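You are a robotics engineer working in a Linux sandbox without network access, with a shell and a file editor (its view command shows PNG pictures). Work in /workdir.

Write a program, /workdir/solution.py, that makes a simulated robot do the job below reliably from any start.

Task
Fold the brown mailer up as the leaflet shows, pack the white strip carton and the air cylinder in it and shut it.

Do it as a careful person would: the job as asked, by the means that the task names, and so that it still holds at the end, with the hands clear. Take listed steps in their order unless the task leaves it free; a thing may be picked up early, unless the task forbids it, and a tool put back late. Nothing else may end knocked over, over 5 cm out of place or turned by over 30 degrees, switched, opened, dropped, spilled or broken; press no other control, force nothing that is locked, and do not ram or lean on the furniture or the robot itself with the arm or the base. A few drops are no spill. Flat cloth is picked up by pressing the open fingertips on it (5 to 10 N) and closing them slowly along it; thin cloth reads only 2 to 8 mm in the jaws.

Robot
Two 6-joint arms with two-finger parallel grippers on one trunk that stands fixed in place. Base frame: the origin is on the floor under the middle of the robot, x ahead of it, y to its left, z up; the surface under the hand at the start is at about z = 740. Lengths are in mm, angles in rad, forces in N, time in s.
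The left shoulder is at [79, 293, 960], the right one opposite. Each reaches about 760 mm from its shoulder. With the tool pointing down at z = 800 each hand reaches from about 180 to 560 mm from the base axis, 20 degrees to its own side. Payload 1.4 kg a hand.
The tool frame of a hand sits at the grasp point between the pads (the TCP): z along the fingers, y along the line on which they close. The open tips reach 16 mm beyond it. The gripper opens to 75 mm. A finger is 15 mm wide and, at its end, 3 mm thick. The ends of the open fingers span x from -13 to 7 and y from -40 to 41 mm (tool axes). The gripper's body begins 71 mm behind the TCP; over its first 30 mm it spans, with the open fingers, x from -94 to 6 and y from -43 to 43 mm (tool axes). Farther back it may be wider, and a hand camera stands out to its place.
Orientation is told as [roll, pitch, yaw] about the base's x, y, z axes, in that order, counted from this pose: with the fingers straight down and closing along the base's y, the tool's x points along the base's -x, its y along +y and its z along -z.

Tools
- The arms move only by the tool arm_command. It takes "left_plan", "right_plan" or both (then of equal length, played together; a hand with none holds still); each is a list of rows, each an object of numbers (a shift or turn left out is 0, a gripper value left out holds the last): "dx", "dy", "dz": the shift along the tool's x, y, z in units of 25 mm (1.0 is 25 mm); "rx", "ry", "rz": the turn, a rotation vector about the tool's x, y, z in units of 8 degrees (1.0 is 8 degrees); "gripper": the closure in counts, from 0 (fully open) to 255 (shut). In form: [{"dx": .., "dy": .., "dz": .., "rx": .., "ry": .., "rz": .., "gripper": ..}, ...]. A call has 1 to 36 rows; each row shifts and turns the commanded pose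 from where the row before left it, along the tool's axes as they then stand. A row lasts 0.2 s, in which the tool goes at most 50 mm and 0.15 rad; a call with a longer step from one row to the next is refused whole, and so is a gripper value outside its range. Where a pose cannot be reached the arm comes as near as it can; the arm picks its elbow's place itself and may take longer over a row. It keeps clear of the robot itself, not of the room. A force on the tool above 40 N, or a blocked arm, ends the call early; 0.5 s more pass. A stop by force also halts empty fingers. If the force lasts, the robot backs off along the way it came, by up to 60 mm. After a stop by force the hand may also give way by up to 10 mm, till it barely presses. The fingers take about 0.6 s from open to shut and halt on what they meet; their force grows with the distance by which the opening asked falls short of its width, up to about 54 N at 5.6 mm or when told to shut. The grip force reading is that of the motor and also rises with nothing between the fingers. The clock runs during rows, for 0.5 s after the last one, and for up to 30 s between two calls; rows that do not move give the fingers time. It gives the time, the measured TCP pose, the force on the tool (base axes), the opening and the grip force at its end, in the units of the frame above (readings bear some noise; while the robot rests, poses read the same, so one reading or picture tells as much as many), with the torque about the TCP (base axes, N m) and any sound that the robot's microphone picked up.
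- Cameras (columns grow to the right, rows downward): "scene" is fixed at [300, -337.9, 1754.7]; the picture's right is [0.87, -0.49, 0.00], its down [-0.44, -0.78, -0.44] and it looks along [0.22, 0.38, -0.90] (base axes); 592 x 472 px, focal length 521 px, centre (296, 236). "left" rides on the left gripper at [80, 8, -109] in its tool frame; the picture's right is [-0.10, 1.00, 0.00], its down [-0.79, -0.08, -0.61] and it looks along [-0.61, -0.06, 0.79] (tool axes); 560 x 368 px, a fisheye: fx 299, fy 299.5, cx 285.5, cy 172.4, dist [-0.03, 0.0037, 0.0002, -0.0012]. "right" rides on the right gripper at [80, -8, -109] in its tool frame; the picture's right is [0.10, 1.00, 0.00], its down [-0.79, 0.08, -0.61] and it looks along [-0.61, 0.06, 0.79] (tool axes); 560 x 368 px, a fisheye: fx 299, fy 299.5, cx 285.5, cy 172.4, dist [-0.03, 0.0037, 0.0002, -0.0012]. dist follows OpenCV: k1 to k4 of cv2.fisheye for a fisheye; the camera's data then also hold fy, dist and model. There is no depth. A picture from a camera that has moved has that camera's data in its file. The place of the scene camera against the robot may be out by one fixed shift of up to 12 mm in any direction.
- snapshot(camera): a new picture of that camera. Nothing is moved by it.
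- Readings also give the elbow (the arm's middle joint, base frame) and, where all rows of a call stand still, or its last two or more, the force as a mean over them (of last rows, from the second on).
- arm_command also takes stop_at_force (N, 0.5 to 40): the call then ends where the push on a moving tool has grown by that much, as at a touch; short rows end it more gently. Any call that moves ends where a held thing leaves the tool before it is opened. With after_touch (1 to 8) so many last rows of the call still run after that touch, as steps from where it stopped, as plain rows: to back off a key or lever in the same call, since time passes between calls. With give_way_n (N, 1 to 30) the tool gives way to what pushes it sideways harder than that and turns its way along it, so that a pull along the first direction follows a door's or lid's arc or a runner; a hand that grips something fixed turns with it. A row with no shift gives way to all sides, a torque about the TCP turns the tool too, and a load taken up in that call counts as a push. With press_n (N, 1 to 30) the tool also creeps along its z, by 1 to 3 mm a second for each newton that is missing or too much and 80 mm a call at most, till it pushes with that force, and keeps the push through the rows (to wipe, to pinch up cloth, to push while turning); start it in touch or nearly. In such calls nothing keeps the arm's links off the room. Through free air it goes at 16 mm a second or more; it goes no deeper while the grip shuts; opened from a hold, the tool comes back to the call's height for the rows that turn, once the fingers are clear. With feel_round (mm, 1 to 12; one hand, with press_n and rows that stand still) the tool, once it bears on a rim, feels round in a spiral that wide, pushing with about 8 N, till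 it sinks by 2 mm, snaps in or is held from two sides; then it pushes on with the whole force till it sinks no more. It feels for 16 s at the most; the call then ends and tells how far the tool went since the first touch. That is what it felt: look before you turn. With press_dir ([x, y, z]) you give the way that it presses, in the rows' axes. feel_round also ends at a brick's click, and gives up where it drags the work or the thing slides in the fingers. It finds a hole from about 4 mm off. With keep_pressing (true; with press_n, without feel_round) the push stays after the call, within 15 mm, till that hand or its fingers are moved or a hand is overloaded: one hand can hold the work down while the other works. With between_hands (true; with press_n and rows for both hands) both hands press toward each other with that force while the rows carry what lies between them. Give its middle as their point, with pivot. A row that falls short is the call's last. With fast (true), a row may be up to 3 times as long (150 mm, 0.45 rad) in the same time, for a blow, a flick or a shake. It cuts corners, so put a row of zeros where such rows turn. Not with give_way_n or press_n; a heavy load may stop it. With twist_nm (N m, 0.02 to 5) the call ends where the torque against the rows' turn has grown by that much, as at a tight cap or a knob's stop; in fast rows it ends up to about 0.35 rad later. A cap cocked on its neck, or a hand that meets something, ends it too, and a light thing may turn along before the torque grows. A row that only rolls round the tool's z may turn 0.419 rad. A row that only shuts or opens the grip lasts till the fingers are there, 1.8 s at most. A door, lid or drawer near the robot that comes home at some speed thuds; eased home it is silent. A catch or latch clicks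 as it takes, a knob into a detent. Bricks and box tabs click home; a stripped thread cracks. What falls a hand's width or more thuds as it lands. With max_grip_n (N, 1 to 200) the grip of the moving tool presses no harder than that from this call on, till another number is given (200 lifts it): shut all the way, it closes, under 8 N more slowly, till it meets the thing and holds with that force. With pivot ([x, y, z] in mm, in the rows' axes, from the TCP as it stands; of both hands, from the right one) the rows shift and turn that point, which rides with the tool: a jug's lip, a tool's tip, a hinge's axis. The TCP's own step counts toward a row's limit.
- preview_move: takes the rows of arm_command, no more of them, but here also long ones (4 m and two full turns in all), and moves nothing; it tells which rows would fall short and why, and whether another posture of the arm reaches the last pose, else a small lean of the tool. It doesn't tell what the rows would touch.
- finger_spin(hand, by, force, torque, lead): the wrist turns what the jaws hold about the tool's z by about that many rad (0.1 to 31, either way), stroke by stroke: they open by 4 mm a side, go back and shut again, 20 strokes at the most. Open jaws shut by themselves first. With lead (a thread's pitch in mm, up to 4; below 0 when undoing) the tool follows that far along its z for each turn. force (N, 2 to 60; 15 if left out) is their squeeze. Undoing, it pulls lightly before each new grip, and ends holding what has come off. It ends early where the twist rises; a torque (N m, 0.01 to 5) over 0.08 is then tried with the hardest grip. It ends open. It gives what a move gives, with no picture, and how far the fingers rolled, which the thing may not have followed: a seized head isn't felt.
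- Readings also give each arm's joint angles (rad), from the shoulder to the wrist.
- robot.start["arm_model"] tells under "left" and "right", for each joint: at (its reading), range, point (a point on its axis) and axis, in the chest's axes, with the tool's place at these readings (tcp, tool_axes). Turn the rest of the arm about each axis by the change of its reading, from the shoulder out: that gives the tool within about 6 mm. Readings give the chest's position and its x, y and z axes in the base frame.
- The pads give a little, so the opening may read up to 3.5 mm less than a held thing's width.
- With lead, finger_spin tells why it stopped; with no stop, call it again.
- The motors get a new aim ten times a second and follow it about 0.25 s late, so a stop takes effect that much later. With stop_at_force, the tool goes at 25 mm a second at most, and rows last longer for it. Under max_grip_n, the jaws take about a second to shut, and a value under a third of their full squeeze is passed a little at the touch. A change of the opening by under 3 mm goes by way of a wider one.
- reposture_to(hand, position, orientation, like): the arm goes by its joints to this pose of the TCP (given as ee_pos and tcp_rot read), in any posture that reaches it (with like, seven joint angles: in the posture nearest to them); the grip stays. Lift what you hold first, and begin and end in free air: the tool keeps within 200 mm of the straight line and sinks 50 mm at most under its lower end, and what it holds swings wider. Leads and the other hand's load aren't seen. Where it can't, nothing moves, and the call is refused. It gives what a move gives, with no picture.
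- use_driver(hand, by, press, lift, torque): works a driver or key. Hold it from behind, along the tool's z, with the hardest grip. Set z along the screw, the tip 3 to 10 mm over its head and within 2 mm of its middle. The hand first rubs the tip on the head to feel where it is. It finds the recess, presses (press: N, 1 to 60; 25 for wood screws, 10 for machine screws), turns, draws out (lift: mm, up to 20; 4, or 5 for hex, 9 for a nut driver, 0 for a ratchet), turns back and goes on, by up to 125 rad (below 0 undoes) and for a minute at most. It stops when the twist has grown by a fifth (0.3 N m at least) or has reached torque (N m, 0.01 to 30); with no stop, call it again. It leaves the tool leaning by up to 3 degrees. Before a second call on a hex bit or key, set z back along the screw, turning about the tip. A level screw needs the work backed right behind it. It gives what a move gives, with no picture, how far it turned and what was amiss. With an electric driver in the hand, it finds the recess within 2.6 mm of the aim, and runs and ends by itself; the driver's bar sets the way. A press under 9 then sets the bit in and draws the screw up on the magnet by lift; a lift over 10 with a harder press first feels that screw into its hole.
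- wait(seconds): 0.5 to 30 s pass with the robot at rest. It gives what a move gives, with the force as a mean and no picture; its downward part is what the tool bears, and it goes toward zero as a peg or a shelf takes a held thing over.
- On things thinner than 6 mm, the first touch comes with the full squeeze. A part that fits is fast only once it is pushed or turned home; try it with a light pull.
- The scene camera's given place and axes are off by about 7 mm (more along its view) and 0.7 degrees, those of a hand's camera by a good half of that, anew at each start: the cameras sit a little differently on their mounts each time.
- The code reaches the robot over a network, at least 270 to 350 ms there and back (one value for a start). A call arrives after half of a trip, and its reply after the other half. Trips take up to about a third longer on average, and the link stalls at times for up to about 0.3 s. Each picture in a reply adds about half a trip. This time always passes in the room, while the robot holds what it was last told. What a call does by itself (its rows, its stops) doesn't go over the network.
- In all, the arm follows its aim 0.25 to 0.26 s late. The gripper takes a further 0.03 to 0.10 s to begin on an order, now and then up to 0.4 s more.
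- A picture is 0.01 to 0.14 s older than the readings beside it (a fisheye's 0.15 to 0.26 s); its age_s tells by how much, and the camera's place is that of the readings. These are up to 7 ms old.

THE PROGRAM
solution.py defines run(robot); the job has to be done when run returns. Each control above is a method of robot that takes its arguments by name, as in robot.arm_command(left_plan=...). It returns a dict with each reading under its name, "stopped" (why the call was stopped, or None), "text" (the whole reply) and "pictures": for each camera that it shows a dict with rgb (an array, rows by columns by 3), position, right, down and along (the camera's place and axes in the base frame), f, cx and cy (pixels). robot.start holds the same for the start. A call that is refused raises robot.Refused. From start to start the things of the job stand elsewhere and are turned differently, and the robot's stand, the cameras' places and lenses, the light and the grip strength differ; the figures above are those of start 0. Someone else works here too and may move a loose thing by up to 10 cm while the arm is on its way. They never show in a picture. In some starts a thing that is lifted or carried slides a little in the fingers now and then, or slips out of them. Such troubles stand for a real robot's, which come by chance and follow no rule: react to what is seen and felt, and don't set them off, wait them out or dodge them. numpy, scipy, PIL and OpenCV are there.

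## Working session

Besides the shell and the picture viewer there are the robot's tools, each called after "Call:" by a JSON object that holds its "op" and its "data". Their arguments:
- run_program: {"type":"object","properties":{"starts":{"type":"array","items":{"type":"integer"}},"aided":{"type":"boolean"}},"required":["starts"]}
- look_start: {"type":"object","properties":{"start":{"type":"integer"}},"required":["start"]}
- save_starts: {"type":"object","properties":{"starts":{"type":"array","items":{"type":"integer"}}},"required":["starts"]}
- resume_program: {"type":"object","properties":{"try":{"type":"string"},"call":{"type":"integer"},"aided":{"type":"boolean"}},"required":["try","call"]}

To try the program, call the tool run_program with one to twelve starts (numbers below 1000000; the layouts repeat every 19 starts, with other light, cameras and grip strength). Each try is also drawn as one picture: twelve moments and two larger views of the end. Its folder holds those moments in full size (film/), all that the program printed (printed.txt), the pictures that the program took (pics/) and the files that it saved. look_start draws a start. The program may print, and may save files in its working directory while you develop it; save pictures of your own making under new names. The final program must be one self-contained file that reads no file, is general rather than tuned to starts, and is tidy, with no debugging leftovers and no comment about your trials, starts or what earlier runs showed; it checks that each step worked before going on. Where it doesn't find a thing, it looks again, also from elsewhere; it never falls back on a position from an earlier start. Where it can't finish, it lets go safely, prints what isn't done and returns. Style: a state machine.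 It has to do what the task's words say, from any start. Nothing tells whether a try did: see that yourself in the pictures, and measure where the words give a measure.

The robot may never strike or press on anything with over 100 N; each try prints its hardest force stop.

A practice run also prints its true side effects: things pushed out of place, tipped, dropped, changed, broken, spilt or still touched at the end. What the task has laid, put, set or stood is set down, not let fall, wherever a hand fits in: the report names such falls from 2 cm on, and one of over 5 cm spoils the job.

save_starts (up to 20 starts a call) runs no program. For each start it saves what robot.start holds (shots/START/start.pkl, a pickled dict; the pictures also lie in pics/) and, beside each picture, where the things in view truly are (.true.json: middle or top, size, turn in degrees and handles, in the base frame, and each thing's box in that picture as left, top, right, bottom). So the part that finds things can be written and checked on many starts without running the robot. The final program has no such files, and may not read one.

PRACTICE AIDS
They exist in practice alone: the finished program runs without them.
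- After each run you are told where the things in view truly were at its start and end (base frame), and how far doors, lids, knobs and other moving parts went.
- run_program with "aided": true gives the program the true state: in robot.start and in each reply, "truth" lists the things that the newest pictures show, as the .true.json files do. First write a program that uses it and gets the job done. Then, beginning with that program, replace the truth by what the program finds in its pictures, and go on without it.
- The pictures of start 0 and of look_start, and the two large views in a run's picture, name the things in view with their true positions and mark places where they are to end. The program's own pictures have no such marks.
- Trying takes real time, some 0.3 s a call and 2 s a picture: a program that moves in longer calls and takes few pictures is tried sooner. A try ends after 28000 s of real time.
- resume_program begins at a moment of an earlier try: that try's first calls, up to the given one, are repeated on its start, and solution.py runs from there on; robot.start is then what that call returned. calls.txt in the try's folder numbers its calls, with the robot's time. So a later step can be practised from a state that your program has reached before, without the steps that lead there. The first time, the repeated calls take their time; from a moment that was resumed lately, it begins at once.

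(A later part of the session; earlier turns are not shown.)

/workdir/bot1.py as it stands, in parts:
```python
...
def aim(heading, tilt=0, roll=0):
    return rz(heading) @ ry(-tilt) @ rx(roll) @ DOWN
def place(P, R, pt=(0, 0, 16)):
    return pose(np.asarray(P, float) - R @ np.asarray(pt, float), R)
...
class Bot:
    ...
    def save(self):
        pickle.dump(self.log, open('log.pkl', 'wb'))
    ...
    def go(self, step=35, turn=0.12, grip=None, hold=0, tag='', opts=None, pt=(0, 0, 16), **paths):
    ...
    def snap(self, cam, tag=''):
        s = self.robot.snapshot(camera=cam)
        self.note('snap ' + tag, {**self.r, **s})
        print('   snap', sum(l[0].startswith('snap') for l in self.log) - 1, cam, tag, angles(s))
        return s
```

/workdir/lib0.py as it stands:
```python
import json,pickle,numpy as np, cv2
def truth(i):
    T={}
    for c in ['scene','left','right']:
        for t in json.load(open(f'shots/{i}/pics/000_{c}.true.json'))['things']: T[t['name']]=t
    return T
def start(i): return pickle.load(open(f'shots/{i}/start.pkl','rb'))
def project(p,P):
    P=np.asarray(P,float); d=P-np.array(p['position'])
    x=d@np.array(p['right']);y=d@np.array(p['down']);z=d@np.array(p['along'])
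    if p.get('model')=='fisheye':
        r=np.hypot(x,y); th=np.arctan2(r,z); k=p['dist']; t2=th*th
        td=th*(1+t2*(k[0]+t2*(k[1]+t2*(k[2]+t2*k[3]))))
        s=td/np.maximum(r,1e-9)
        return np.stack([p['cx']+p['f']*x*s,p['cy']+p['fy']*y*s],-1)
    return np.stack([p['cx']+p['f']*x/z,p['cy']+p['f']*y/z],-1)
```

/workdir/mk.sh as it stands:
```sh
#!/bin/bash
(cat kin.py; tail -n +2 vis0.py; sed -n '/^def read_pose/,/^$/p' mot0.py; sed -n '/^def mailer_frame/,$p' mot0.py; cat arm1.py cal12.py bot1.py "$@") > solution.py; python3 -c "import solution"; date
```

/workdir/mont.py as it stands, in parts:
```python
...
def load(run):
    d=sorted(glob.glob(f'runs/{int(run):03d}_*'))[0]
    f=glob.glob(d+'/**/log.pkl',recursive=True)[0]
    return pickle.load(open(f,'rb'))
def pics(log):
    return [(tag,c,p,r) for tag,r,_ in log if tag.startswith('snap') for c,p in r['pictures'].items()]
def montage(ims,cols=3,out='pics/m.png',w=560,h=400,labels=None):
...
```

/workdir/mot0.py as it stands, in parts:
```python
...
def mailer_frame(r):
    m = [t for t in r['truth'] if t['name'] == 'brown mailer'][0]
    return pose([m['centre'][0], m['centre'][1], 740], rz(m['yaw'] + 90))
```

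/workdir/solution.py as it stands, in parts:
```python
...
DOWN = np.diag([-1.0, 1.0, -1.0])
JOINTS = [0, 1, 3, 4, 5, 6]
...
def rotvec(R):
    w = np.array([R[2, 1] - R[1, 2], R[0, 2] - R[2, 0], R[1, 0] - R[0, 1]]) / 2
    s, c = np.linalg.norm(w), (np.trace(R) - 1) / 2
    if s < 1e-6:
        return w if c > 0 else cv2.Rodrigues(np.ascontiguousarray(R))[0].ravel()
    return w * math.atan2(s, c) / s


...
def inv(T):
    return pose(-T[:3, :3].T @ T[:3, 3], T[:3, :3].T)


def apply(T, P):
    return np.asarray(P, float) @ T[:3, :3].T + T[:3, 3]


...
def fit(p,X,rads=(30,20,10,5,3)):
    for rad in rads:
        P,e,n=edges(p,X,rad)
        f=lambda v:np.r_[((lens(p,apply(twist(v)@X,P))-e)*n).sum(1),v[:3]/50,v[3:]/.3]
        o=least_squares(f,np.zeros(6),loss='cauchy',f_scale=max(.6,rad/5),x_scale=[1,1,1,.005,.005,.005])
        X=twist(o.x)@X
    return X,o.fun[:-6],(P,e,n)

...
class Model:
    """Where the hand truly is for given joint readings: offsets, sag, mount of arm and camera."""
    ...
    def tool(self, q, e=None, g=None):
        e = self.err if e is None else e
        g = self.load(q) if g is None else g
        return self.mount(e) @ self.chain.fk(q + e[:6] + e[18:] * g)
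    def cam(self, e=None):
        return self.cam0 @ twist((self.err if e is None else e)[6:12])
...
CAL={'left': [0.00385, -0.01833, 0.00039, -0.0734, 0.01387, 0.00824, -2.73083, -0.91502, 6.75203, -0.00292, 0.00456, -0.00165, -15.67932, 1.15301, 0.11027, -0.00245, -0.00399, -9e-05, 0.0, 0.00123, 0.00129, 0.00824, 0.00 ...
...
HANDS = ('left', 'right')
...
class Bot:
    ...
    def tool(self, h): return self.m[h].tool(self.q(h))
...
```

```bash
cd /workdir; cat > e6.py <<'E'

def run(robot):
    b = Bot(robot)
    try:
        b.M = mailer_frame(robot.start)
        Rr = aim(-20, 0, 15)
        pt = (0, 37.5, 16)
        b.go(left=place((85, 170, 30), aim(0, 0, -3), pt), right=place((40, -85, 40), Rr), grip={'left': 0, 'right': 255}, pt=pt)
        b.snap('scene')
        b.go(right=place((40, -85, -20), Rr), step=12, tag='press')
        for x, y0, L, roll, key in ((85, 100, 55, -3, 'LBe'), (190, 92, 53, -8, 'Lw'), (0, 103, 132, -3, 'Lo')):
            R = aim(0, 0, roll)
            def arc(a0, a1, pre=lambda a: max(0, 14 - a / 6), lap=lambda a: min(15, a / 4)):
                return [place((x, y0 + L * math.cos(math.radians(a)) - pre(a), L * math.sin(math.radians(a)) - lap(a)), R, pt) for a in np.arange(a0, a1 + .1, 6)]
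            b.go(left=[place((x, y0 + L + 12, 40), R, pt), place((x, y0 + L + 10, 12), R, pt), place((x, y0 + L + 10, 2), R, pt), place((x, y0 + L + 10, -8), R, pt)], pt=pt, tag='down')
            b.go(left=place((x, y0 + L - 16, -8), R, pt), step=6, tag='in', pt=pt)
            b.go(left=arc(0, 24), step=20, tag='24', pt=pt)
            b.go(left=arc(24, 24), hold=10, step=20, tag='24 wait', pt=pt)
            b.snap('left')
            b.go(left=arc(30, 48), step=20, tag='48', pt=pt)
            b.go(left=arc(54, 72), step=20, tag='72', pt=pt)
            b.snap('left')
            b.go(left=place((x, y0 + L + 25, L * .7), R, pt), step=15, hold=5, tag='off', pt=pt)
            b.go(left=place((x, y0 + L + 25, L + 20), R, pt), tag='up', pt=pt)
        b.snap('left'); b.snap('scene')
    finally:
        b.save()
E
./mk.sh e6.py
```

```text
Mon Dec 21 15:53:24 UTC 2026
```

Call:
{"op": "run_program", "data": {"starts": [12], "aided": true}}

```text
start 12: the program ran to its end; ended at 59 s after 35 calls; force stops 0; side effects: spares box is still touched; picture: runs/008_start12/film.png
truly, at the start (base frame, mm): brown mailer middle [295.0, -13.0, 741.0], turned -88.0 degrees; white strip carton middle [498.0, -335.0, 750.0], turned -36.0 degrees; brown mailer inside top [299.0, -12.0, 743.0], turned -88.0 degrees; air cylinder middle [407.0, 323.0, 749.0], turned 85.0 degrees; green plug gauge middle [432.0, -528.0, 782.0], turned -90.0 degrees; red plug gauge middle [432.0, -458.0, 782.0], turned -90.0 degrees; yellow oil bottle middle [462.0, -602.0, 790.0], turned -90.0 degrees; brown mailer left outer wall middle [290.0, 122.0, 741.0], turned to -0.0 degrees (shut 90.0, open 0.0); brown mailer left wall top middle [289.0, 157.0, 741.0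], turned to 0.0 degrees (shut 90.0, open 0.0); brown mailer left back ear middle [380.0, 116.0, 741.0], turned to 0.0 degrees (shut 90.0, open 0.0); brown mailer left inner wall middle [288.0, 191.0, 741.0], turned to 0.0 degrees (shut 90.0, open 0.0); brown mailer left front ear middle [202.0, 111.0, 741.0], turned to -0.0 degrees (shut 90.0, open 0.0); brown mailer back wall middle [385.0, -10.0, 741.0], turned to -0.0 degrees (shut 90.0, open 0.0); brown mailer left lid wing middle [471.0, 108.0, 741.0], turned to 0.0 degrees (shut 90.0, open 0.0); brown mailer front wall middle [204.0, -15.0, 741.0], turned to 0.0 degrees (shut 90.0, open 0.0); brown mailer lid middle [474.0, -7.0, 741.0], turned to -0.0 degrees (shut 90.0, open 0.0)
truly, at the end (base frame, mm): brown mailer middle [296.0, -10.0, 741.0], turned -88.0 degrees; white strip carton middle [498.0, -335.0, 750.0], turned -36.0 degrees; brown mailer inside top [300.0, -10.0, 743.0], turned -88.0 degrees; air cylinder middle [407.0, 323.0, 749.0], turned 85.0 degrees; brown mailer right outer wall middle [299.0, -145.0, 742.0], turned to 0.0 degrees (shut 90.0, open 0.0); brown mailer right back ear middle [388.0, -134.0, 742.0], turned to 0.0 degrees (shut 90.0, open 0.0); brown mailer right wall top middle [300.0, -180.0, 742.0], turned to -0.0 degrees (shut 90.0, open 0.0); brown mailer back wall middle [387.0, -8.0, 741.0], turned to 0.0 degrees (shut 90.0, open 0.0); brown mailer right inner wall middle [301.0, -214.0, 742.0], turned to -0.0 degrees (shut 90.0, open 0.0); brown mailer right front ear middle [210.0, -139.0, 742.0], turned to 0.0 degrees (shut 90.0, open 0.0); brown mailer right lid wing middle [479.0, -121.0, 742.0], turned to 0.0 degrees (shut 90.0, open 0.0); brown mailer front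 wall middle [206.0, -13.0, 742.0], turned to -0.0 degrees (shut 90.0, open 0.0); brown mailer lid middle [475.0, -5.0, 742.0], turned to -0.0 degrees (shut 90.0, open 0.0); brown mailer left inner wall middle [290.0, 194.0, 742.0], turned to 0.0 degrees (shut 90.0, open 0.0); brown mailer left wall top middle [291.0, 160.0, 742.0], turned to 0.5 degrees (shut 90.0, open 0.0); brown mailer left outer wall middle [292.0, 125.0, 742.0], turned to -0.0 degrees (shut 90.0, open 0.0)
truly, parts that move: brown mailer left outer wall turns from 90 (shut) to 0 (open) degrees: -0 at the start, -0.1 to -0 on the way, -0 at the end; brown mailer left wall top turns from 90 (shut) to 0 (open) degrees: 0 at the start, 0 to 0.5 on the way, 0.5 at the end; brown mailer left back ear turns from 90 (shut) to 0 (open) degrees: 0 at the start, 0 to 1.4 on the way, 0.8 at the end; brown mailer left inner wall turns from 90 (shut) to 0 (open) degrees: 0 at the start, 0 to 0 on the way, 0 at the end; brown mailer left front ear turns from 90 (shut) to 0 (open) degrees: -0 at the start, -0 to -0 on the way, -0 at the end; brown mailer back wall turns from 90 (shut) to 0 (open) degrees: -0 at the start, -0 to -0 on the way, 0 at the end; brown mailer left lid wing turns from 90 (shut) to 0 (open) degrees: 0 at the start, 0 to 1 on the way, 0.9 at the end; brown mailer front wall turns from 90 (shut) to 0 (open) degrees: 0 at the start, 0 to 0 on the way, -0 at the end
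 F(0.9,-0.2,8.5) M(295,-12,741,2,t0)
  4   9.4 in l aim(85.0,139.0,-8.0) at(86.6,152.9,0.7) F(-0.9,5.0,4.7) M(295,-12,741,2,t0) LBe=1
  5  11.2 24 l aim(85.0,140.2,16.4) at(85.8,144.5,13.8) F(2.0,-0.8,-0.9) M(295,-12,741,2,t0)
  6  14.3 24 wait l aim(85.0,140.2,16.4) at(85.7,143.6,13.4) F(1.0,-0.3,0.1) M(295,-12,741,2,t0)
   snap 1 left  M(295,-12,741,2,t0)
  7  16.4 48 l aim(85.0,130.8,28.9) at(84.9,134.0,24.7) F(-0.2,1.0,-1.2) M(295,-12,741,2,t0)
  8  18.1 72 l aim(85.0,115.0,37.3) at(85.9,118.2,36.8) F(-0.4,1.0,-0.7) M(295,-12,741,2,t0)
   snap 2 left  M(295,-12,741,2,t0)
  9  21.4 off l aim(85.0,180.0,38.5) at(85.5,180.3,37.2) F(0.8,-0.4,-0.1) M(295,-12,741,2,t0)
 10  22.6 up l aim(85.0,180.0,75.0) at(84.7,180.9,72.9) F(-4.2,0.0,-0.7) M(295,-12,741,2,t0)
 11  24.8 down l aim(190.0,155.0,-8.0) at(189.6,154.1,-1.1) F(2.5,-0.8,3.2) M(295,-12,741,2,t0)
 12  26.7 in l aim(190.0,129.0,-8.0) at(189.4,145.6,-1.9) F(-1.9,3.2,2.6) M(295,-12,741,2,t0)
 13  28.5 24 l aim(190.0,130.4,15.6) at(190.4,138.5,9.6) F(-0.1,0.5,0.1) M(296,-11,741,1,t0) Lw=1
 14  31.6 24 wait l aim(190.0,130.4,15.6) at(190.9,137.9,10.0) F(-0.1,0.4,-1.5) M(296,-11,741,1,t0)
   snap 3 left  M(296,-11,741,1,t0)
 15  33.6 48 l aim(190.0,121.5,27.4) at(190.3,125.0,21.7) F(-3.0,2.0,0.3) M(296,-11,741,1,t0)
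 16  35.3 72 l aim(190.0,106.4,35.4) at(189.7,109.5,33.3) F(-2.3,1.5,0.1) M(296,-11,741,1,t0)
   snap 4 left  M(296,-11,741,1,t0)
 17  38.6 off l aim(190.0,170.0,37.1) at(186.1,173.1,29.4) F(-1.9,0.7,-1.3) M(296,-11,741,1,t0)
 18  39.9 up l aim(190.0,170.0,73.0) at(188.9,171.7,67.4) F(0.2,-0.1,-0.6) M(296,-11,741,1,t0)
 19  42.5 down l aim(-0.0,245.0,-8.0) at(-1.2,244.3,-0.7) F(0.0,0.3,11.0) M(296,-11,741,1,t0)
 20  44.4 in l aim(-0.0,219.0,-8.0) at(-1.2,242.3,4.3) F(0.0,7.9,11.2) M(296,-11,741,1,t0)
 21  46.2 24 l aim(0.0,213.6,47.7) at(-1.2,217.1,46.1) F(0.6,0.1,-1.7) M(296,-11,741,2,t0)
 22  49.2 24 wait l aim(0.0,213.6,47.7) at(-0.8,217.0,46.2) F(0.4,0.2,-1.3) M(296,-11,741,2,t0)
   snap 5 left  M(296,-10,741,2,t0)
 23  51.3 48 l aim(-0.0,185.3,86.1) at(-0.4,189.7,84.9) F(-1.0,1.3,-1.3) M(296,-10,741,2,t0)
 24  53.0 72 l aim(-0.0,141.8,110.5) at(0.2,142.8,111.6) F(-0.6,0.7,-1.3) M(296,-10,741,2,t0)
   snap 6 left  M(296,-10,741,2,t0)
 25  56.9 off l aim(-0.0,260.0,92.4) at(-0.5,260.6,92.1) F(1.6,-0.2,0.0) M(296,-10,741,2,t0)
 26  58.1 up l aim(-0.0,260.0,152.0) at(-3.0,262.0,150.8) F(-0.2,0.4,-2.7) M(296,-10,741,2,t0)
   snap 7 left  M(296,-10,741,2,t0)
   snap 8 scene  M(296,-10,741,2,t0)
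```

```bash
cd /workdir; cat > t8.py <<'E'
from solution import *
from mont import *
from lib0 import start
s=start(12); m={h:Model(s,h) for h in HANDS}
for h in HANDS: m[h].err=np.array(CAL[h])
out=[]
for run,i,c in((5,3,(290,145)),(5,2,(372,135)),(4,2,(290,145)),(4,1,(290,145))):
    tag,h,p,r=pics(load(run))[i]
    out.append(cv2.resize(p['rgb'][c[1]-30:c[1]+30,c[0]-40:c[0]+40],None,fx=9,fy=9,interpolation=cv2.INTER_CUBIC))
    M=mailer_frame(r); q=np.array(r[h+'_joint angles'])[JOINTS]; T=m[h].tool(q)
    X,f,_=fit(p,inv(T@m[h].cam())@M,(6,4,3))
    Tt=inv(X)@inv(m[h].cam()); Tr=inv(M)@T
    print(run,i,len(f),apply(Tr,[0,0,16]).round(1),apply(Tt,[0,0,16]).round(1),np.degrees(rotvec(Tr[:3,:3]@DOWN.T)).round(1),np.degrees(rotvec(Tt[:3,:3]@DOWN.T)).round(1),r[h+'_force'])
montage(out,2,w=720,h=540)
for run in (5,7,8):
  for tag,r,aimd in load(run):
    if tag.startswith('go') and ('in' in tag or 'up' in tag or 'side' in tag or 'down' in tag):
        T=m['left'].tool(np.array(r['left_joint angles'])[JOINTS]); print(run,tag,np.degrees(rotvec(T[:3,:3]@aimd['left'][:3,:3].T)).round(1),(T[:3,3]-aimd['left'][:3,3]).round(1),r['left_force'])
E
python3 t8.py
```

```text
5 3 66 [ -7.3 233.6  14.6] [ -7.7 236.7  17.2] [2.3 0.6 0.5] [ 2.6  1.  -0. ] [0.6, 2.4, -1.0]
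5 2 70 [190.7 121.1  39.2] [183.7 125.2  38.1] [-54.1  -1.3   1.3] [-53.7  -1.8   2.4] [1.7, 1.8, -1.2]
4 2 66 [ 86.2 169.8  -1.1] [ 83.5 171.1   1. ] [-0.2 -0.4 -0.1] [ 0.  -0.3 -0. ] [-0.8, 0.7, 3.3]
4 1 101 [ 87.3 -39.1   3. ] [ 88.9 -41.3   2.3] [  2.7 -10.   29.8] [  3.3 -10.2  30.5] [-2.1, -1.8, 10.3]
5 go a in [0.8 0.2 1.3] [ 2.9 11.3  2.4] [0.4, 7.0, 4.1]
5 go a up [ 1.2 -0.1 -0.1] [-0.7  2.4 -4.8] [0.4, 0.1, -0.4]
5 go b down [-0.1 -0.5  0.1] [0.6 2.2 3.5] [-3.2, 0.8, 2.0]
5 go b in [-0.2  0.1  0.9] [2.6 7.7 1.9] [-3.4, 2.9, 3.2]
5 go b up [ 0.9 -0.5  0.7] [ 3.1  9.9 -7.8] [1.7, 1.8, -1.2]
5 go c down [-0.2 -0.2  0.1] [ 2.4 -0.9  3.4] [-1.2, 1.6, 3.9]
5 go c in [ 2.1 -0.1 -0.3] [-0.4 10.9  2.6] [0.4, 3.1, 3.2]
5 go c up [ 2.3  0.6 -0.5] [-3.5 10.9 -3.5] [0.6, 2.4, -1.0]
5 go d down [-0.3  0.2 -0.2] [-0.2  1.1 15. ] [1.5, 2.4, 3.3]
5 go d in [-0.4  0.4 -0.2] [-2.6  1.6 16.3] [-0.7, 0.4, 1.4]
5 go d up [-0.3  0.3 -0.2] [-1.1  2.2 14.6] [0.7, 0.5, -1.1]
7 go c in [ 2.5  0.6 -0.4] [-2.3 12.3  2.6] [-1.5, 4.1, 3.1]
7 go side 7 [ 2.5  0.7 -0.3] [-3.1 11.7 -2.2] [-0.1, 2.4, -0.8]
7 go side 14 [ 2.5  0.8 -0.2] [-3.2 10.9 -2.6] [0.3, 3.5, -1.4]
7 go side 20 [ 0.8  0.5 -0.2] [-0.8  3.9 -2.1] [2.1, 0.3, -1.4]
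7 go side 30 [ 0.5  0.4 -0.2] [-1.7  2.7 -1.1] [0.8, 0.2, -1.6]
7 go side 40 [ 0.4  0.3 -0.1] [ 0.7  2.7 -1.1] [-0.2, 0.1, -1.4]
7 go side 50 [ 0.2  0.3 -0.1] [ 1.3  2.1 -0.4] [-2.7, 1.3, -0.2]
7 go side 60 [ 0.1  0.1 -0.3] [-0.3  0.7 -0.8] [-1.1, 0.0, 0.7]
8 go down [ 0.  -0.5  0.1] [ 2.2 -1.8  7.3] [0.9, -0.2, 8.5]
8 go in [2.2 0.  0.1] [ 1.2 13.3  7.4] [-0.9, 5.0, 4.7]
8 go up [0.5 0.3 0.1] [-0.1  0.7 -2.4] [-4.2, 0.0, -0.7]
8 go down [ 0.  -0.  -0.2] [-0.5 -1.   6.9] [2.5, -0.8, 3.2]
8 go in [2.3 0.6 0.3] [-0.8 15.7  4.6] [-1.9, 3.2, 2.6]
8 go up [0.9 0.4 0.1] [-0.9  1.3 -6.1] [0.2, -0.1, -0.6]
8 go down [-0.3  0.1 -0.2] [-1.3 -0.7  7.5] [0.0, 0.3, 11.0]
8 go in [ 4.5  0.7 -0.4] [-2.1 21.9  9.4] [0.0, 7.9, 11.2]
8 go up [0.1 0.5 0.2] [-2.8  1.8 -1.3] [-0.2, 0.4, -2.7]
```

View /workdir/pics/m.png

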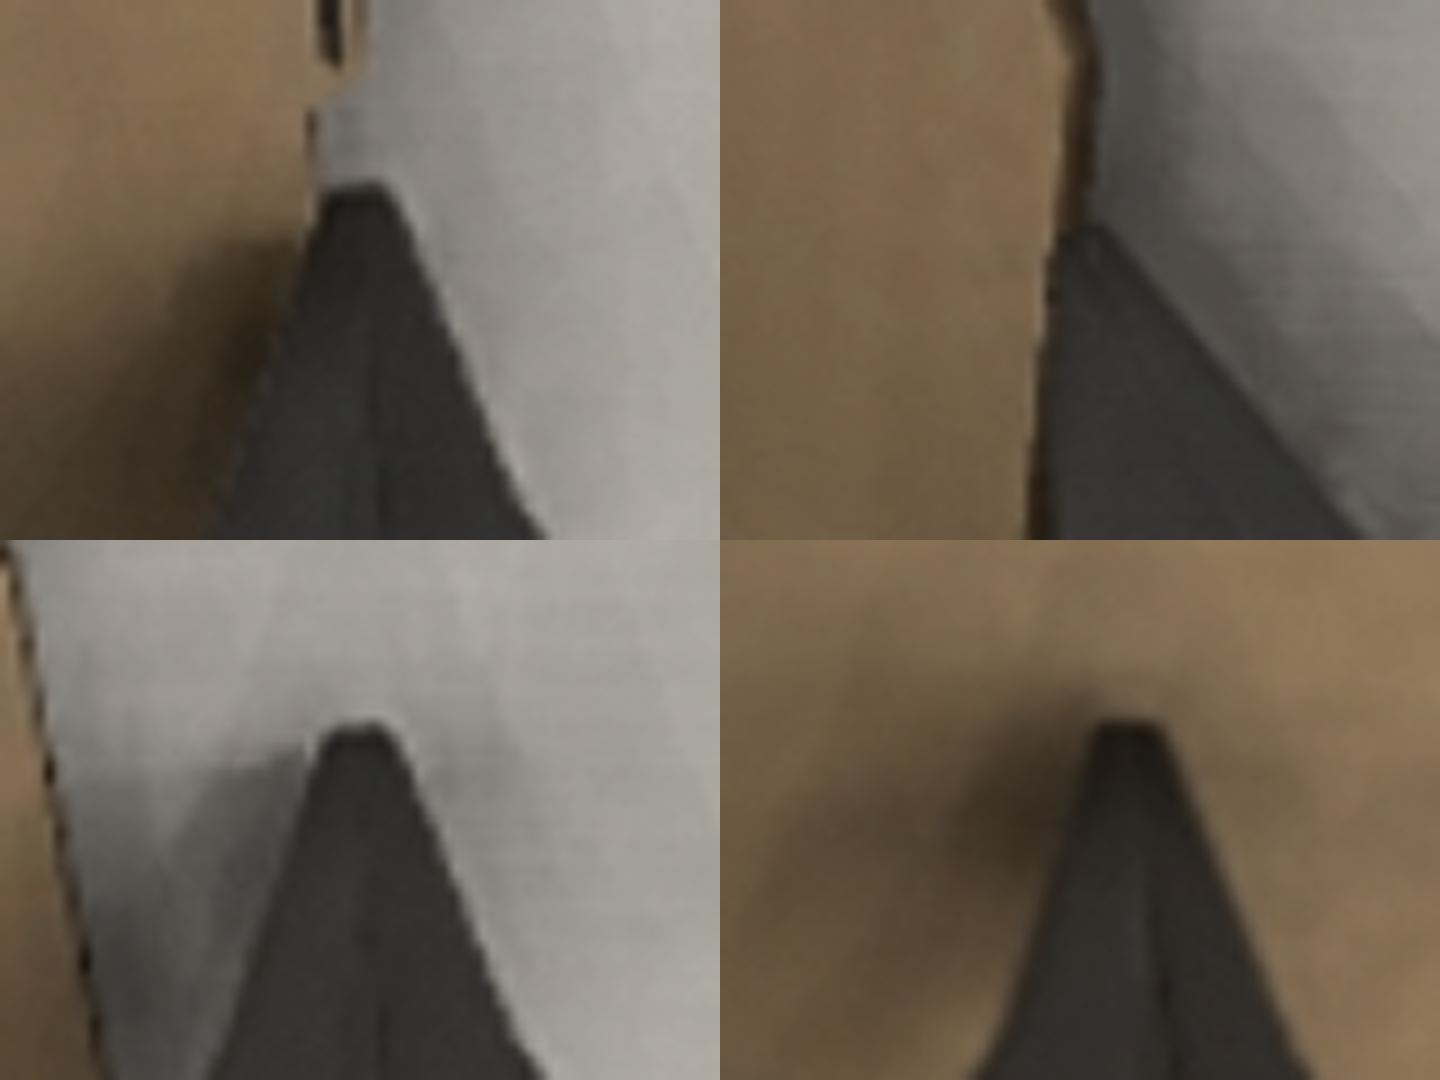

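```bash
cd /workdir; cat > e7.py <<'E'

def run(robot):
    b = Bot(robot)
    try:
        b.M = mailer_frame(robot.start)
        Rr = aim(-20, 0, 15)
        A = (6.5, 16, 16); B = (6.5, -16, 16)
        b.go(left=[place((0, 250, 130), aim(45)), place((-16, 250, 25), aim(97), A)], right=[place((30, -200, 130), Rr), place((10, -70, 40), Rr)], grip={'left': 153, 'right': 255}, pt=A)
        b.snap('scene')
        b.go(right=place((10, -70, -18), Rr), left=place((-16, 243, -4), aim(97), A), step=12, tag='press', pt=A)
        print(b.r['left_width'])
        b.go(left=place((-16, 222, -3), aim(97), A), step=5, tag='in', pt=A)
        b.snap('left')
        b.go(left=place((-16, 222, 9), aim(97, 0, 9), A), step=4, tag='lift', pt=A)
        b.go(left=place((-16, 222, 15), aim(97, 0, 18), A), step=4, tag='lift', pt=A)
        b.snap('left')
        b.go(left=place((16, 222, 5), aim(80, -10, 18), B), step=4, turn=.06, tag='swing', pt=B)
        b.snap('left')
        R = aim(80, -25, 18)
        b.go(left=place((16, 218, 10), R, B), step=4, turn=.06, tag='lean', pt=B)
        R = aim(88, -25, 5)
        for y, z in ((205, 30), (185, 50), (160, 55)):
            b.go(left=place((16, y, z), R, B), step=8, tag='arc', pt=B)
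        b.snap('left')
        for y, z in ((225, 20), (140, 50), (110, 50), (100, 45), (200, 25), (200, 25), (100, 45), (70, 40), (180, 35), (180, 35)):
            b.go(left=place((16, y, z), R, B), step=12, tag='to', hold=2, pt=B)
        b.snap('left'); b.snap('scene')
    finally:
        b.save()
E
./mk.sh e7.py
```

```text
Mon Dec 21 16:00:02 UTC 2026
```

Call:
{"op": "run_program", "data": {"starts": [12], "aided": true}}

```text
start 12: the program ran to its end; ended at 46 s after 27 calls; force stops 1, the hardest at 40 N; side effects: none; picture: runs/009_start12/film.png
truly, at the start (base frame, mm): brown mailer middle [295.0, -13.0, 741.0], turned -88.0 degrees; white strip carton middle [498.0, -335.0, 750.0], turned -36.0 degrees; brown mailer inside top [299.0, -12.0, 743.0], turned -88.0 degrees; air cylinder middle [407.0, 323.0, 749.0], turned 85.0 degrees; green plug gauge middle [432.0, -528.0, 782.0], turned -90.0 degrees; red plug gauge middle [432.0, -458.0, 782.0], turned -90.0 degrees; yellow oil bottle middle [462.0, -602.0, 790.0], turned -90.0 degrees; brown mailer left outer wall middle [290.0, 122.0, 741.0], turned to -0.0 degrees (shut 90.0, open 0.0); brown mailer left wall top middle [289.0, 157.0, 741.0], turned to 0.0 degrees (shut 90.0, open 0.0); brown mailer left back ear middle [380.0, 116.0, 741.0], turned to 0.0 degrees (shut 90.0, open 0.0); brown mailer left inner wall middle [288.0, 191.0, 741.0], turned to 0.0 degrees (shut 90.0, open 0.0); brown mailer left front ear middle [202.0, 111.0, 741.0], turned to -0.0 degrees (shut 90.0, open 0.0); brown mailer back wall middle [385.0, -10.0, 741.0], turned to -0.0 degrees (shut 90.0, open 0.0); brown mailer left lid wing middle [471.0, 108.0, 741.0], turned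 to 0.0 degrees (shut 90.0, open 0.0); brown mailer front wall middle [204.0, -15.0, 741.0], turned to 0.0 degrees (shut 90.0, open 0.0); brown mailer lid middle [474.0, -7.0, 741.0], turned to -0.0 degrees (shut 90.0, open 0.0)
truly, at the end (base frame, mm): brown mailer middle [295.0, -19.0, 742.0], turned -88.0 degrees; white strip carton middle [498.0, -335.0, 750.0], turned -36.0 degrees; brown mailer inside top [299.0, -19.0, 743.0], turned -88.0 degrees; air cylinder middle [407.0, 323.0, 749.0], turned 85.0 degrees; brown mailer left inner wall middle [286.0, 185.0, 742.0], turned to -0.0 degrees (shut 90.0, open 0.0); brown mailer left wall top middle [288.0, 151.0, 742.0], turned to -0.0 degrees (shut 90.0, open 0.0); brown mailer right outer wall middle [301.0, -154.0, 742.0], turned to 0.0 degrees (shut 90.0, open 0.0); brown mailer left outer wall middle [289.0, 116.0, 742.0], turned to 0.0 degrees (shut 90.0, open 0.0); brown mailer right back ear middle [390.0, -141.0, 742.0], turned to 0.0 degrees (shut 90.0, open 0.0); brown mailer right wall top middle [302.0, -189.0, 742.0], turned to 0.0 degrees (shut 90.0, open 0.0); brown mailer back wall middle [386.0, -15.0, 742.0], turned to -0.0 degrees (shut 90.0, open 0.0); brown mailer right front ear middle [211.0, -149.0, 742.0], turned to 0.0 degrees (shut 90.0, open 0.0); brown mailer front wall middle [205.0, -23.0, 742.0], turned to 0.0 degrees (shut 90.0, open 0.0); brown mailer left back ear middle [379.0, 111.0, 742.0], turned to 0.0 degrees (shut 90.0, open 0.0); brown mailer left front ear middle [201.0, 103.0, 742.0], turned to 0.0 degrees (shut 90.0, open 0.0); brown mailer right inner wall middle [304.0, -223.0, 742.0], turned to 0.0 degrees (shut 90.0, open 0.0)
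truly, parts that move: brown mailer left outer wall turns from 90 (shut) to 0 (open) degrees: -0 at the start, -0 to -0 on the way, 0 at the end; brown mailer left wall top turns from 90 (shut) to 0 (open) degrees: 0 at the start, 0 to 0 on the way, -0 at the end; brown mailer left back ear turns from 90 (shut) to 0 (open) degrees: 0 at the start, 0 to 0 on the way, 0 at the end; brown mailer left inner wall turns from 90 (shut) to 0 (open) degrees: 0 at the start, 0 to 0 on the way, -0 at the end; brown mailer left front ear turns from 90 (shut) to 0 (open) degrees: -0 at the start, -0 to -0 on the way, 0 at the end; brown mailer back wall turns from 90 (shut) to 0 (open) degrees: -0 at the start, -0 to -0 on the way, -0 at the end; brown mailer left lid wing turns from 90 (shut) to 0 (open) degrees: 0 at the start, 0 to 0 on the way, 0 at the end; brown mailer front wall turns from 90 (shut) to 0 (open) degrees: 0 at the start, 0 to 0 on the way, 0 at the end
  1   4.1  l aim(-16.0,250.0,25.0) at(-16.7,251.0,27.0) F(2.2,-0.5,-0.8) r aim(9.2,-53.3,44.1) at(11.0,-52.0,44.5) F(-3.1,-1.7,1.8) M(295,-13,741,2,t0)
   snap 0 scene  M(295,-13,741,2,t0)
STOPPED stopped in row 5 (left hand): the force on the tool passed its limit at 40 N (the readings are from after the stop); the commanded pose is now the measured one []
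  2   6.4 press r aim(10.3,-52.9,8.5) at(10.3,-52.9,8.5) F(0.3,0.8,-1.4) l aim(-16.0,245.6,-0.2) at(-16.0,245.6,-0.2) F(-0.1,0.5,0.3) M(295,-13,741,2,t0)
30.3
  3   8.2 in l aim(-16.0,222.0,-3.0) at(-15.9,241.0,-0.1) F(-1.5,9.2,14.0) M(295,-13,741,2,t0)
   snap 1 left  M(295,-13,741,2,t0)
  4  10.1 lift l aim(-16.0,222.0,9.0) at(-15.5,221.2,9.8) F(-2.5,0.4,0.4) M(295,-19,742,2,t0)
  5  11.4 lift l aim(-16.0,222.0,15.0) at(-16.5,221.4,14.9) F(-2.6,0.2,1.0) M(295,-19,742,2,t0)
   snap 2 left  M(295,-19,742,2,t0)
  6  14.0 swing l aim(16.0,222.0,5.0) at(15.5,221.9,5.4) F(-2.2,-0.8,0.2) M(295,-19,742,2,t0)
   snap 3 left  M(295,-19,742,2,t0)
  7  16.5 lean l aim(16.0,218.0,10.0) at(15.7,218.1,10.8) F(-4.2,-0.9,1.8) M(295,-19,742,2,t0)
  8  18.1 arc l aim(16.0,205.0,30.0) at(16.7,205.1,28.7) F(2.5,0.8,-2.5) M(295,-19,742,2,t0)
  9  19.8 arc l aim(16.0,185.0,50.0) at(15.5,184.8,48.5) F(-1.1,0.7,-0.9) M(295,-19,742,2,t0)
 10  21.5 arc l aim(16.0,160.0,55.0) at(15.7,159.8,54.6) F(1.4,0.5,-0.8) M(295,-19,742,2,t0)
   snap 4 left  M(295,-19,742,2,t0)
 11  24.6 to l aim(16.0,225.0,20.0) at(15.1,223.1,20.6) F(-0.5,-1.1,0.3) M(295,-19,742,2,t0)
 12  27.4 to l aim(16.0,140.0,50.0) at(14.8,140.6,46.6) F(-0.3,1.4,-0.5) M(295,-19,742,2,t0)
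 13  29.3 to l aim(16.0,110.0,50.0) at(13.2,110.4,49.6) F(0.2,0.1,-0.3) M(295,-19,742,2,t0)
 14  30.7 to l aim(16.0,100.0,45.0) at(15.8,100.9,46.2) F(-0.7,0.1,-0.3) M(295,-19,742,2,t0)
 15  33.8 to l aim(16.0,200.0,25.0) at(15.6,198.6,24.6) F(0.5,-0.6,1.5) M(295,-19,742,2,t0)
 16  35.2 to l aim(16.0,200.0,25.0) at(15.6,198.6,24.6) F(0.0,0.3,1.3) M(295,-19,742,2,t0)
 17  38.3 to l aim(16.0,100.0,45.0) at(14.4,101.9,40.7) F(0.0,0.6,-0.7) M(295,-19,742,2,t0)
 18  40.1 to l aim(16.0,70.0,40.0) at(13.6,70.3,40.1) F(-1.0,0.5,0.1) M(295,-19,742,2,t0)
 19  43.4 to l aim(16.0,180.0,35.0) at(16.3,178.0,35.6) F(0.3,-1.4,-1.3) M(295,-19,742,2,t0)
 20  44.8 to l aim(16.0,180.0,35.0) at(16.3,178.0,35.6) F(0.7,-0.7,-0.7) M(295,-19,742,2,t0)
   snap 5 left  M(295,-19,742,2,t0)
   snap 6 scene  M(295,-19,742,2,t0)
```

```bash
cd /workdir && ls && cat kin.py bot1.py mk.sh && cat e7.py
```

```text
arm1.py
bot1.py
cal12.py
cal3.pkl
e1.py
e2.py
e3.py
e4.py
e5.py
e6.py
e7.py
geo.py
kin.py
lib0.py
mk.sh
mont.py
mot0.py
pics
prof.py
rect.py
runs
shots
solution.py
start0
t1.py
t2.py
t3.py
t3b.py
t4.py
t5.py
t6.py
t7.py
t8.py
vis0.py
import math
import numpy as np
import cv2
from scipy.optimize import least_squares
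from scipy import ndimage

DOWN = np.diag([-1.0, 1.0, -1.0])
JOINTS = [0, 1, 3, 4, 5, 6]


def unit(v):
    v = np.asarray(v, float)
    return v / np.linalg.norm(v)


def rot(v):
    return cv2.Rodrigues(np.asarray(v, float).reshape(3, 1))[0]


def rotvec(R):
    w = np.array([R[2, 1] - R[1, 2], R[0, 2] - R[2, 0], R[1, 0] - R[0, 1]]) / 2
    s, c = np.linalg.norm(w), (np.trace(R) - 1) / 2
    if s < 1e-6:
        return w if c > 0 else cv2.Rodrigues(np.ascontiguousarray(R))[0].ravel()
    return w * math.atan2(s, c) / s


def rx(deg):
    return rot([math.radians(deg), 0, 0])


def ry(deg):
    return rot([0, math.radians(deg), 0])


def rz(deg):
    return rot([0, 0, math.radians(deg)])


def pose(p=(0, 0, 0), R=None):
    T = np.eye(4)
    T[:3, 3] = p
    if R is not None:
        T[:3, :3] = R
    return T


def inv(T):
    return pose(-T[:3, :3].T @ T[:3, 3], T[:3, :3].T)


def apply(T, P):
    return np.asarray(P, float) @ T[:3, :3].T + T[:3, 3]


def twist(v):
    return pose(v[:3], rot(v[3:6]))


def blend(A, B, s):
    return pose(A[:3, 3] + s * (B[:3, 3] - A[:3, 3]), A[:3, :3] @ rot(s * rotvec(A[:3, :3].T @ B[:3, :3])))


def gap(A, B):
    return np.linalg.norm(A[:3, 3] - B[:3, 3]), np.linalg.norm(rotvec(A[:3, :3].T @ B[:3, :3]))


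class Chain:
    """Kinematics of one arm, in the base frame."""

    def __init__(self, model, chest):
        self.q0 = np.array(model['at'])[JOINTS]
        self.lo, self.hi = np.array(model['range'])[JOINTS].T
        self.points = np.array(model['point'])[JOINTS] + chest
        self.axes = np.array([unit(model['axis'][j]) for j in JOINTS])
        u, _, vt = np.linalg.svd(np.array(model['tool_axes']).T)
        self.tool = pose(np.array(model['tcp']) + chest, u @ vt)

    def frames(self, q):
        R, t = np.eye(3), np.zeros(3)
        points, axes = [], []
        for p, a, d in zip(self.points, self.axes, q - self.q0):
            points.append(R @ p + t)
            axes.append(R @ a)
            S = rot(a * d)
            t = t + R @ (p - S @ p)
            R = R @ S
        return pose(t, R) @ self.tool, np.array(points), np.array(axes)

    def fk(self, q):
        return self.frames(q)[0]

    def ik(self, T, q, lo=None, hi=None):
        """Joint angles nearest to the pose, and what is left over (mm, rad)."""
        q = np.array(q, float)
        for _ in range(40):
            F, points, axes = self.frames(q)
            e = np.r_[T[:3, 3] - F[:3, 3], 200 * rotvec(T[:3, :3] @ F[:3, :3].T)]
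            if np.abs(e).max() < 0.02:
                break
            J = np.vstack([np.cross(axes, F[:3, 3] - points).T, 200 * axes.T])
            d = np.linalg.solve(J.T @ J + 30 * np.eye(6), J.T @ e)
            d *= min(1.0, 0.4 / np.abs(d).max())
            new = np.clip(q + d, self.lo if lo is None else lo, self.hi if hi is None else hi)
            if np.abs(new - q).max() < 1e-5:
                break
            q = new
        return q, gap(self.fk(q), T)

import pickle
HANDS = ('left', 'right')
def aim(heading, tilt=0, roll=0):
    return rz(heading) @ ry(-tilt) @ rx(roll) @ DOWN
def place(P, R, pt=(0, 0, 16)):
    return pose(np.asarray(P, float) - R @ np.asarray(pt, float), R)
SHORT = {'front wall':'F','back wall':'B','left front ear':'LFe','right front ear':'RFe','left back ear':'LBe','right back ear':'RBe','left outer wall':'Lo','left wall top':'Lt','left inner wall':'Li','right outer wall':'Ro','right wall top':'Rt','right inner wall':'Ri','lid':'lid','left lid wing':'Lw','right lid wing':'Rw'}
def angles(r):
    o=[]
    for t in r.get('truth', []):
        n=t['name'][13:]
        if 'now' in t and t['name'].startswith('brown') and abs(t['now'])>=1: o.append(f"{SHORT.get(n,n)}={t['now']:.0f}")
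        if t['name']=='brown mailer': o.insert(0,f"M({t['centre'][0]:.0f},{t['centre'][1]:.0f},{t['centre'][2]:.0f},{t['yaw']+90:.0f},t{t['tilt']})")
    return ' '.join(o)
class Bot:
    def __init__(self, robot, start=None):
        self.robot = robot
        self.r = robot.start
        self.m = {h: Model(start or robot.start, h) for h in HANDS}
        for h in HANDS: self.m[h].err = np.array(CAL[h])
        self.cmd = {h: read_pose(self.r, h) for h in HANDS}
        self.qc = {h: self.q(h) for h in HANDS}
        self.M = np.eye(4)
        self.aim = {h: self.tool(h) for h in HANDS}
        self.log = []
        self.note('start', robot.start)
    def note(self, tag, r):
        self.log.append((tag, {k: v for k, v in r.items() if k != 'text'}, {h: T.copy() for h, T in self.aim.items()}))
    def save(self):
        pickle.dump(self.log, open('log.pkl', 'wb'))
    def q(self, h): return np.array(self.r[h + '_joint angles'])[JOINTS]
    def tool(self, h): return self.m[h].tool(self.q(h))
    def at(self, h, pt=(0, 0, 16)): return apply(inv(self.M) @ self.tool(h), pt)
    def rows(self, h, path, step, turn):
        out = []; A = self.aim[h]; q = self.qc[h]
        for B in path:
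            B = self.M @ B
            d, a = gap(A, B)
            n = max(1, int(math.ceil(max(d / step, a / turn))))
            for k in range(n):
                T = blend(A, B, (k + 1) / n)
                q, miss = self.m[h].solve(T, q)
                if miss[0] > 2 and k == n - 1: print('MISS', h, np.round(miss, 2), q.round(2))
                out.append((T, q))
            A = B
        return out
    def go(self, step=35, turn=0.12, grip=None, hold=0, tag='', opts=None, pt=(0, 0, 16), **paths):
        P = {h: self.rows(h, p if isinstance(p, list) else [p], step, turn) for h, p in paths.items()}
        n = max(len(p) for p in P.values()) + hold
        for k0 in range(0, n, 36):
            plans = {}
            for h, p in P.items():
                rows = []
                for k in range(k0, min(n, k0 + 36)):
                    self.aim[h], self.qc[h] = p[min(k, len(p) - 1)]
                    B = self.m[h].chain.fk(self.qc[h])
                    D = inv(self.cmd[h]) @ B
                    v = np.r_[D[:3, 3] / 25, rotvec(D[:3, :3]) / math.radians(8)]
                    row = dict(zip(['dx', 'dy', 'dz', 'rx', 'ry', 'rz'], map(float, v.round(5))))
                    if grip is not None and h in grip: row['gripper'] = grip[h]
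                    rows.append(row); self.cmd[h] = B
                plans[h + '_plan'] = rows
            self.r = self.robot.arm_command(**plans, **(opts or {}))
            self.note('go ' + tag, self.r)
            short = [k[:5] + v for k, v in self.r.items() if 'out of reach' in k]
            if self.r['stopped'] or short:
                print('STOPPED', self.r['stopped'], short)
                for h in P: self.cmd[h] = read_pose(self.r, h); self.qc[h] = self.q(h); self.aim[h] = self.tool(h)
                break
        f = lambda v: '(' + ','.join('%.1f' % a for a in v) + ')'
        print('%3d %5.1f' % (sum(not l[0].startswith('snap') for l in self.log) - 1, self.r['time_s']), tag, *[h[0] + ' aim' + f(apply(inv(self.M) @ self.aim[h], pt)) + ' at' + f(self.at(h, pt)) + ' F' + f(self.r[h + '_force']) for h in P], angles(self.r))
        return self.r
    def snap(self, cam, tag=''):
        s = self.robot.snapshot(camera=cam)
        self.note('snap ' + tag, {**self.r, **s})
        print('   snap', sum(l[0].startswith('snap') for l in self.log) - 1, cam, tag, angles(s))
        return s
#!/bin/bash
(cat kin.py; tail -n +2 vis0.py; sed -n '/^def read_pose/,/^$/p' mot0.py; sed -n '/^def mailer_frame/,$p' mot0.py; cat arm1.py cal12.py bot1.py "$@") > solution.py; python3 -c "import solution"; date

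def run(robot):
    b = Bot(robot)
    try:
        b.M = mailer_frame(robot.start)
        Rr = aim(-20, 0, 15)
        A = (6.5, 16, 16); B = (6.5, -16, 16)
        b.go(left=[place((0, 250, 130), aim(45)), place((-16, 250, 25), aim(97), A)], right=[place((30, -200, 130), Rr), place((10, -70, 40), Rr)], grip={'left': 153, 'right': 255}, pt=A)
        b.snap('scene')
        b.go(right=place((10, -70, -18), Rr), left=place((-16, 243, -4), aim(97), A), step=12, tag='press', pt=A)
        print(b.r['left_width'])
        b.go(left=place((-16, 222, -3), aim(97), A), step=5, tag='in', pt=A)
        b.snap('left')
        b.go(left=place((-16, 222, 9), aim(97, 0, 9), A), step=4, tag='lift', pt=A)
        b.go(left=place((-16, 222, 15), aim(97, 0, 18), A), step=4, tag='lift', pt=A)
        b.snap('left')
        b.go(left=place((16, 222, 5), aim(80, -10, 18), B), step=4, turn=.06, tag='swing', pt=B)
        b.snap('left')
        R = aim(80, -25, 18)
        b.go(left=place((16, 218, 10), R, B), step=4, turn=.06, tag='lean', pt=B)
        R = aim(88, -25, 5)
        for y, z in ((205, 30), (185, 50), (160, 55)):
            b.go(left=place((16, y, z), R, B), step=8, tag='arc', pt=B)
        b.snap('left')
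        for y, z in ((225, 20), (140, 50), (110, 50), (100, 45), (200, 25), (200, 25), (100, 45), (70, 40), (180, 35), (180, 35)):
            b.go(left=place((16, y, z), R, B), step=12, tag='to', hold=2, pt=B)
        b.snap('left'); b.snap('scene')
    finally:
        b.save()
```

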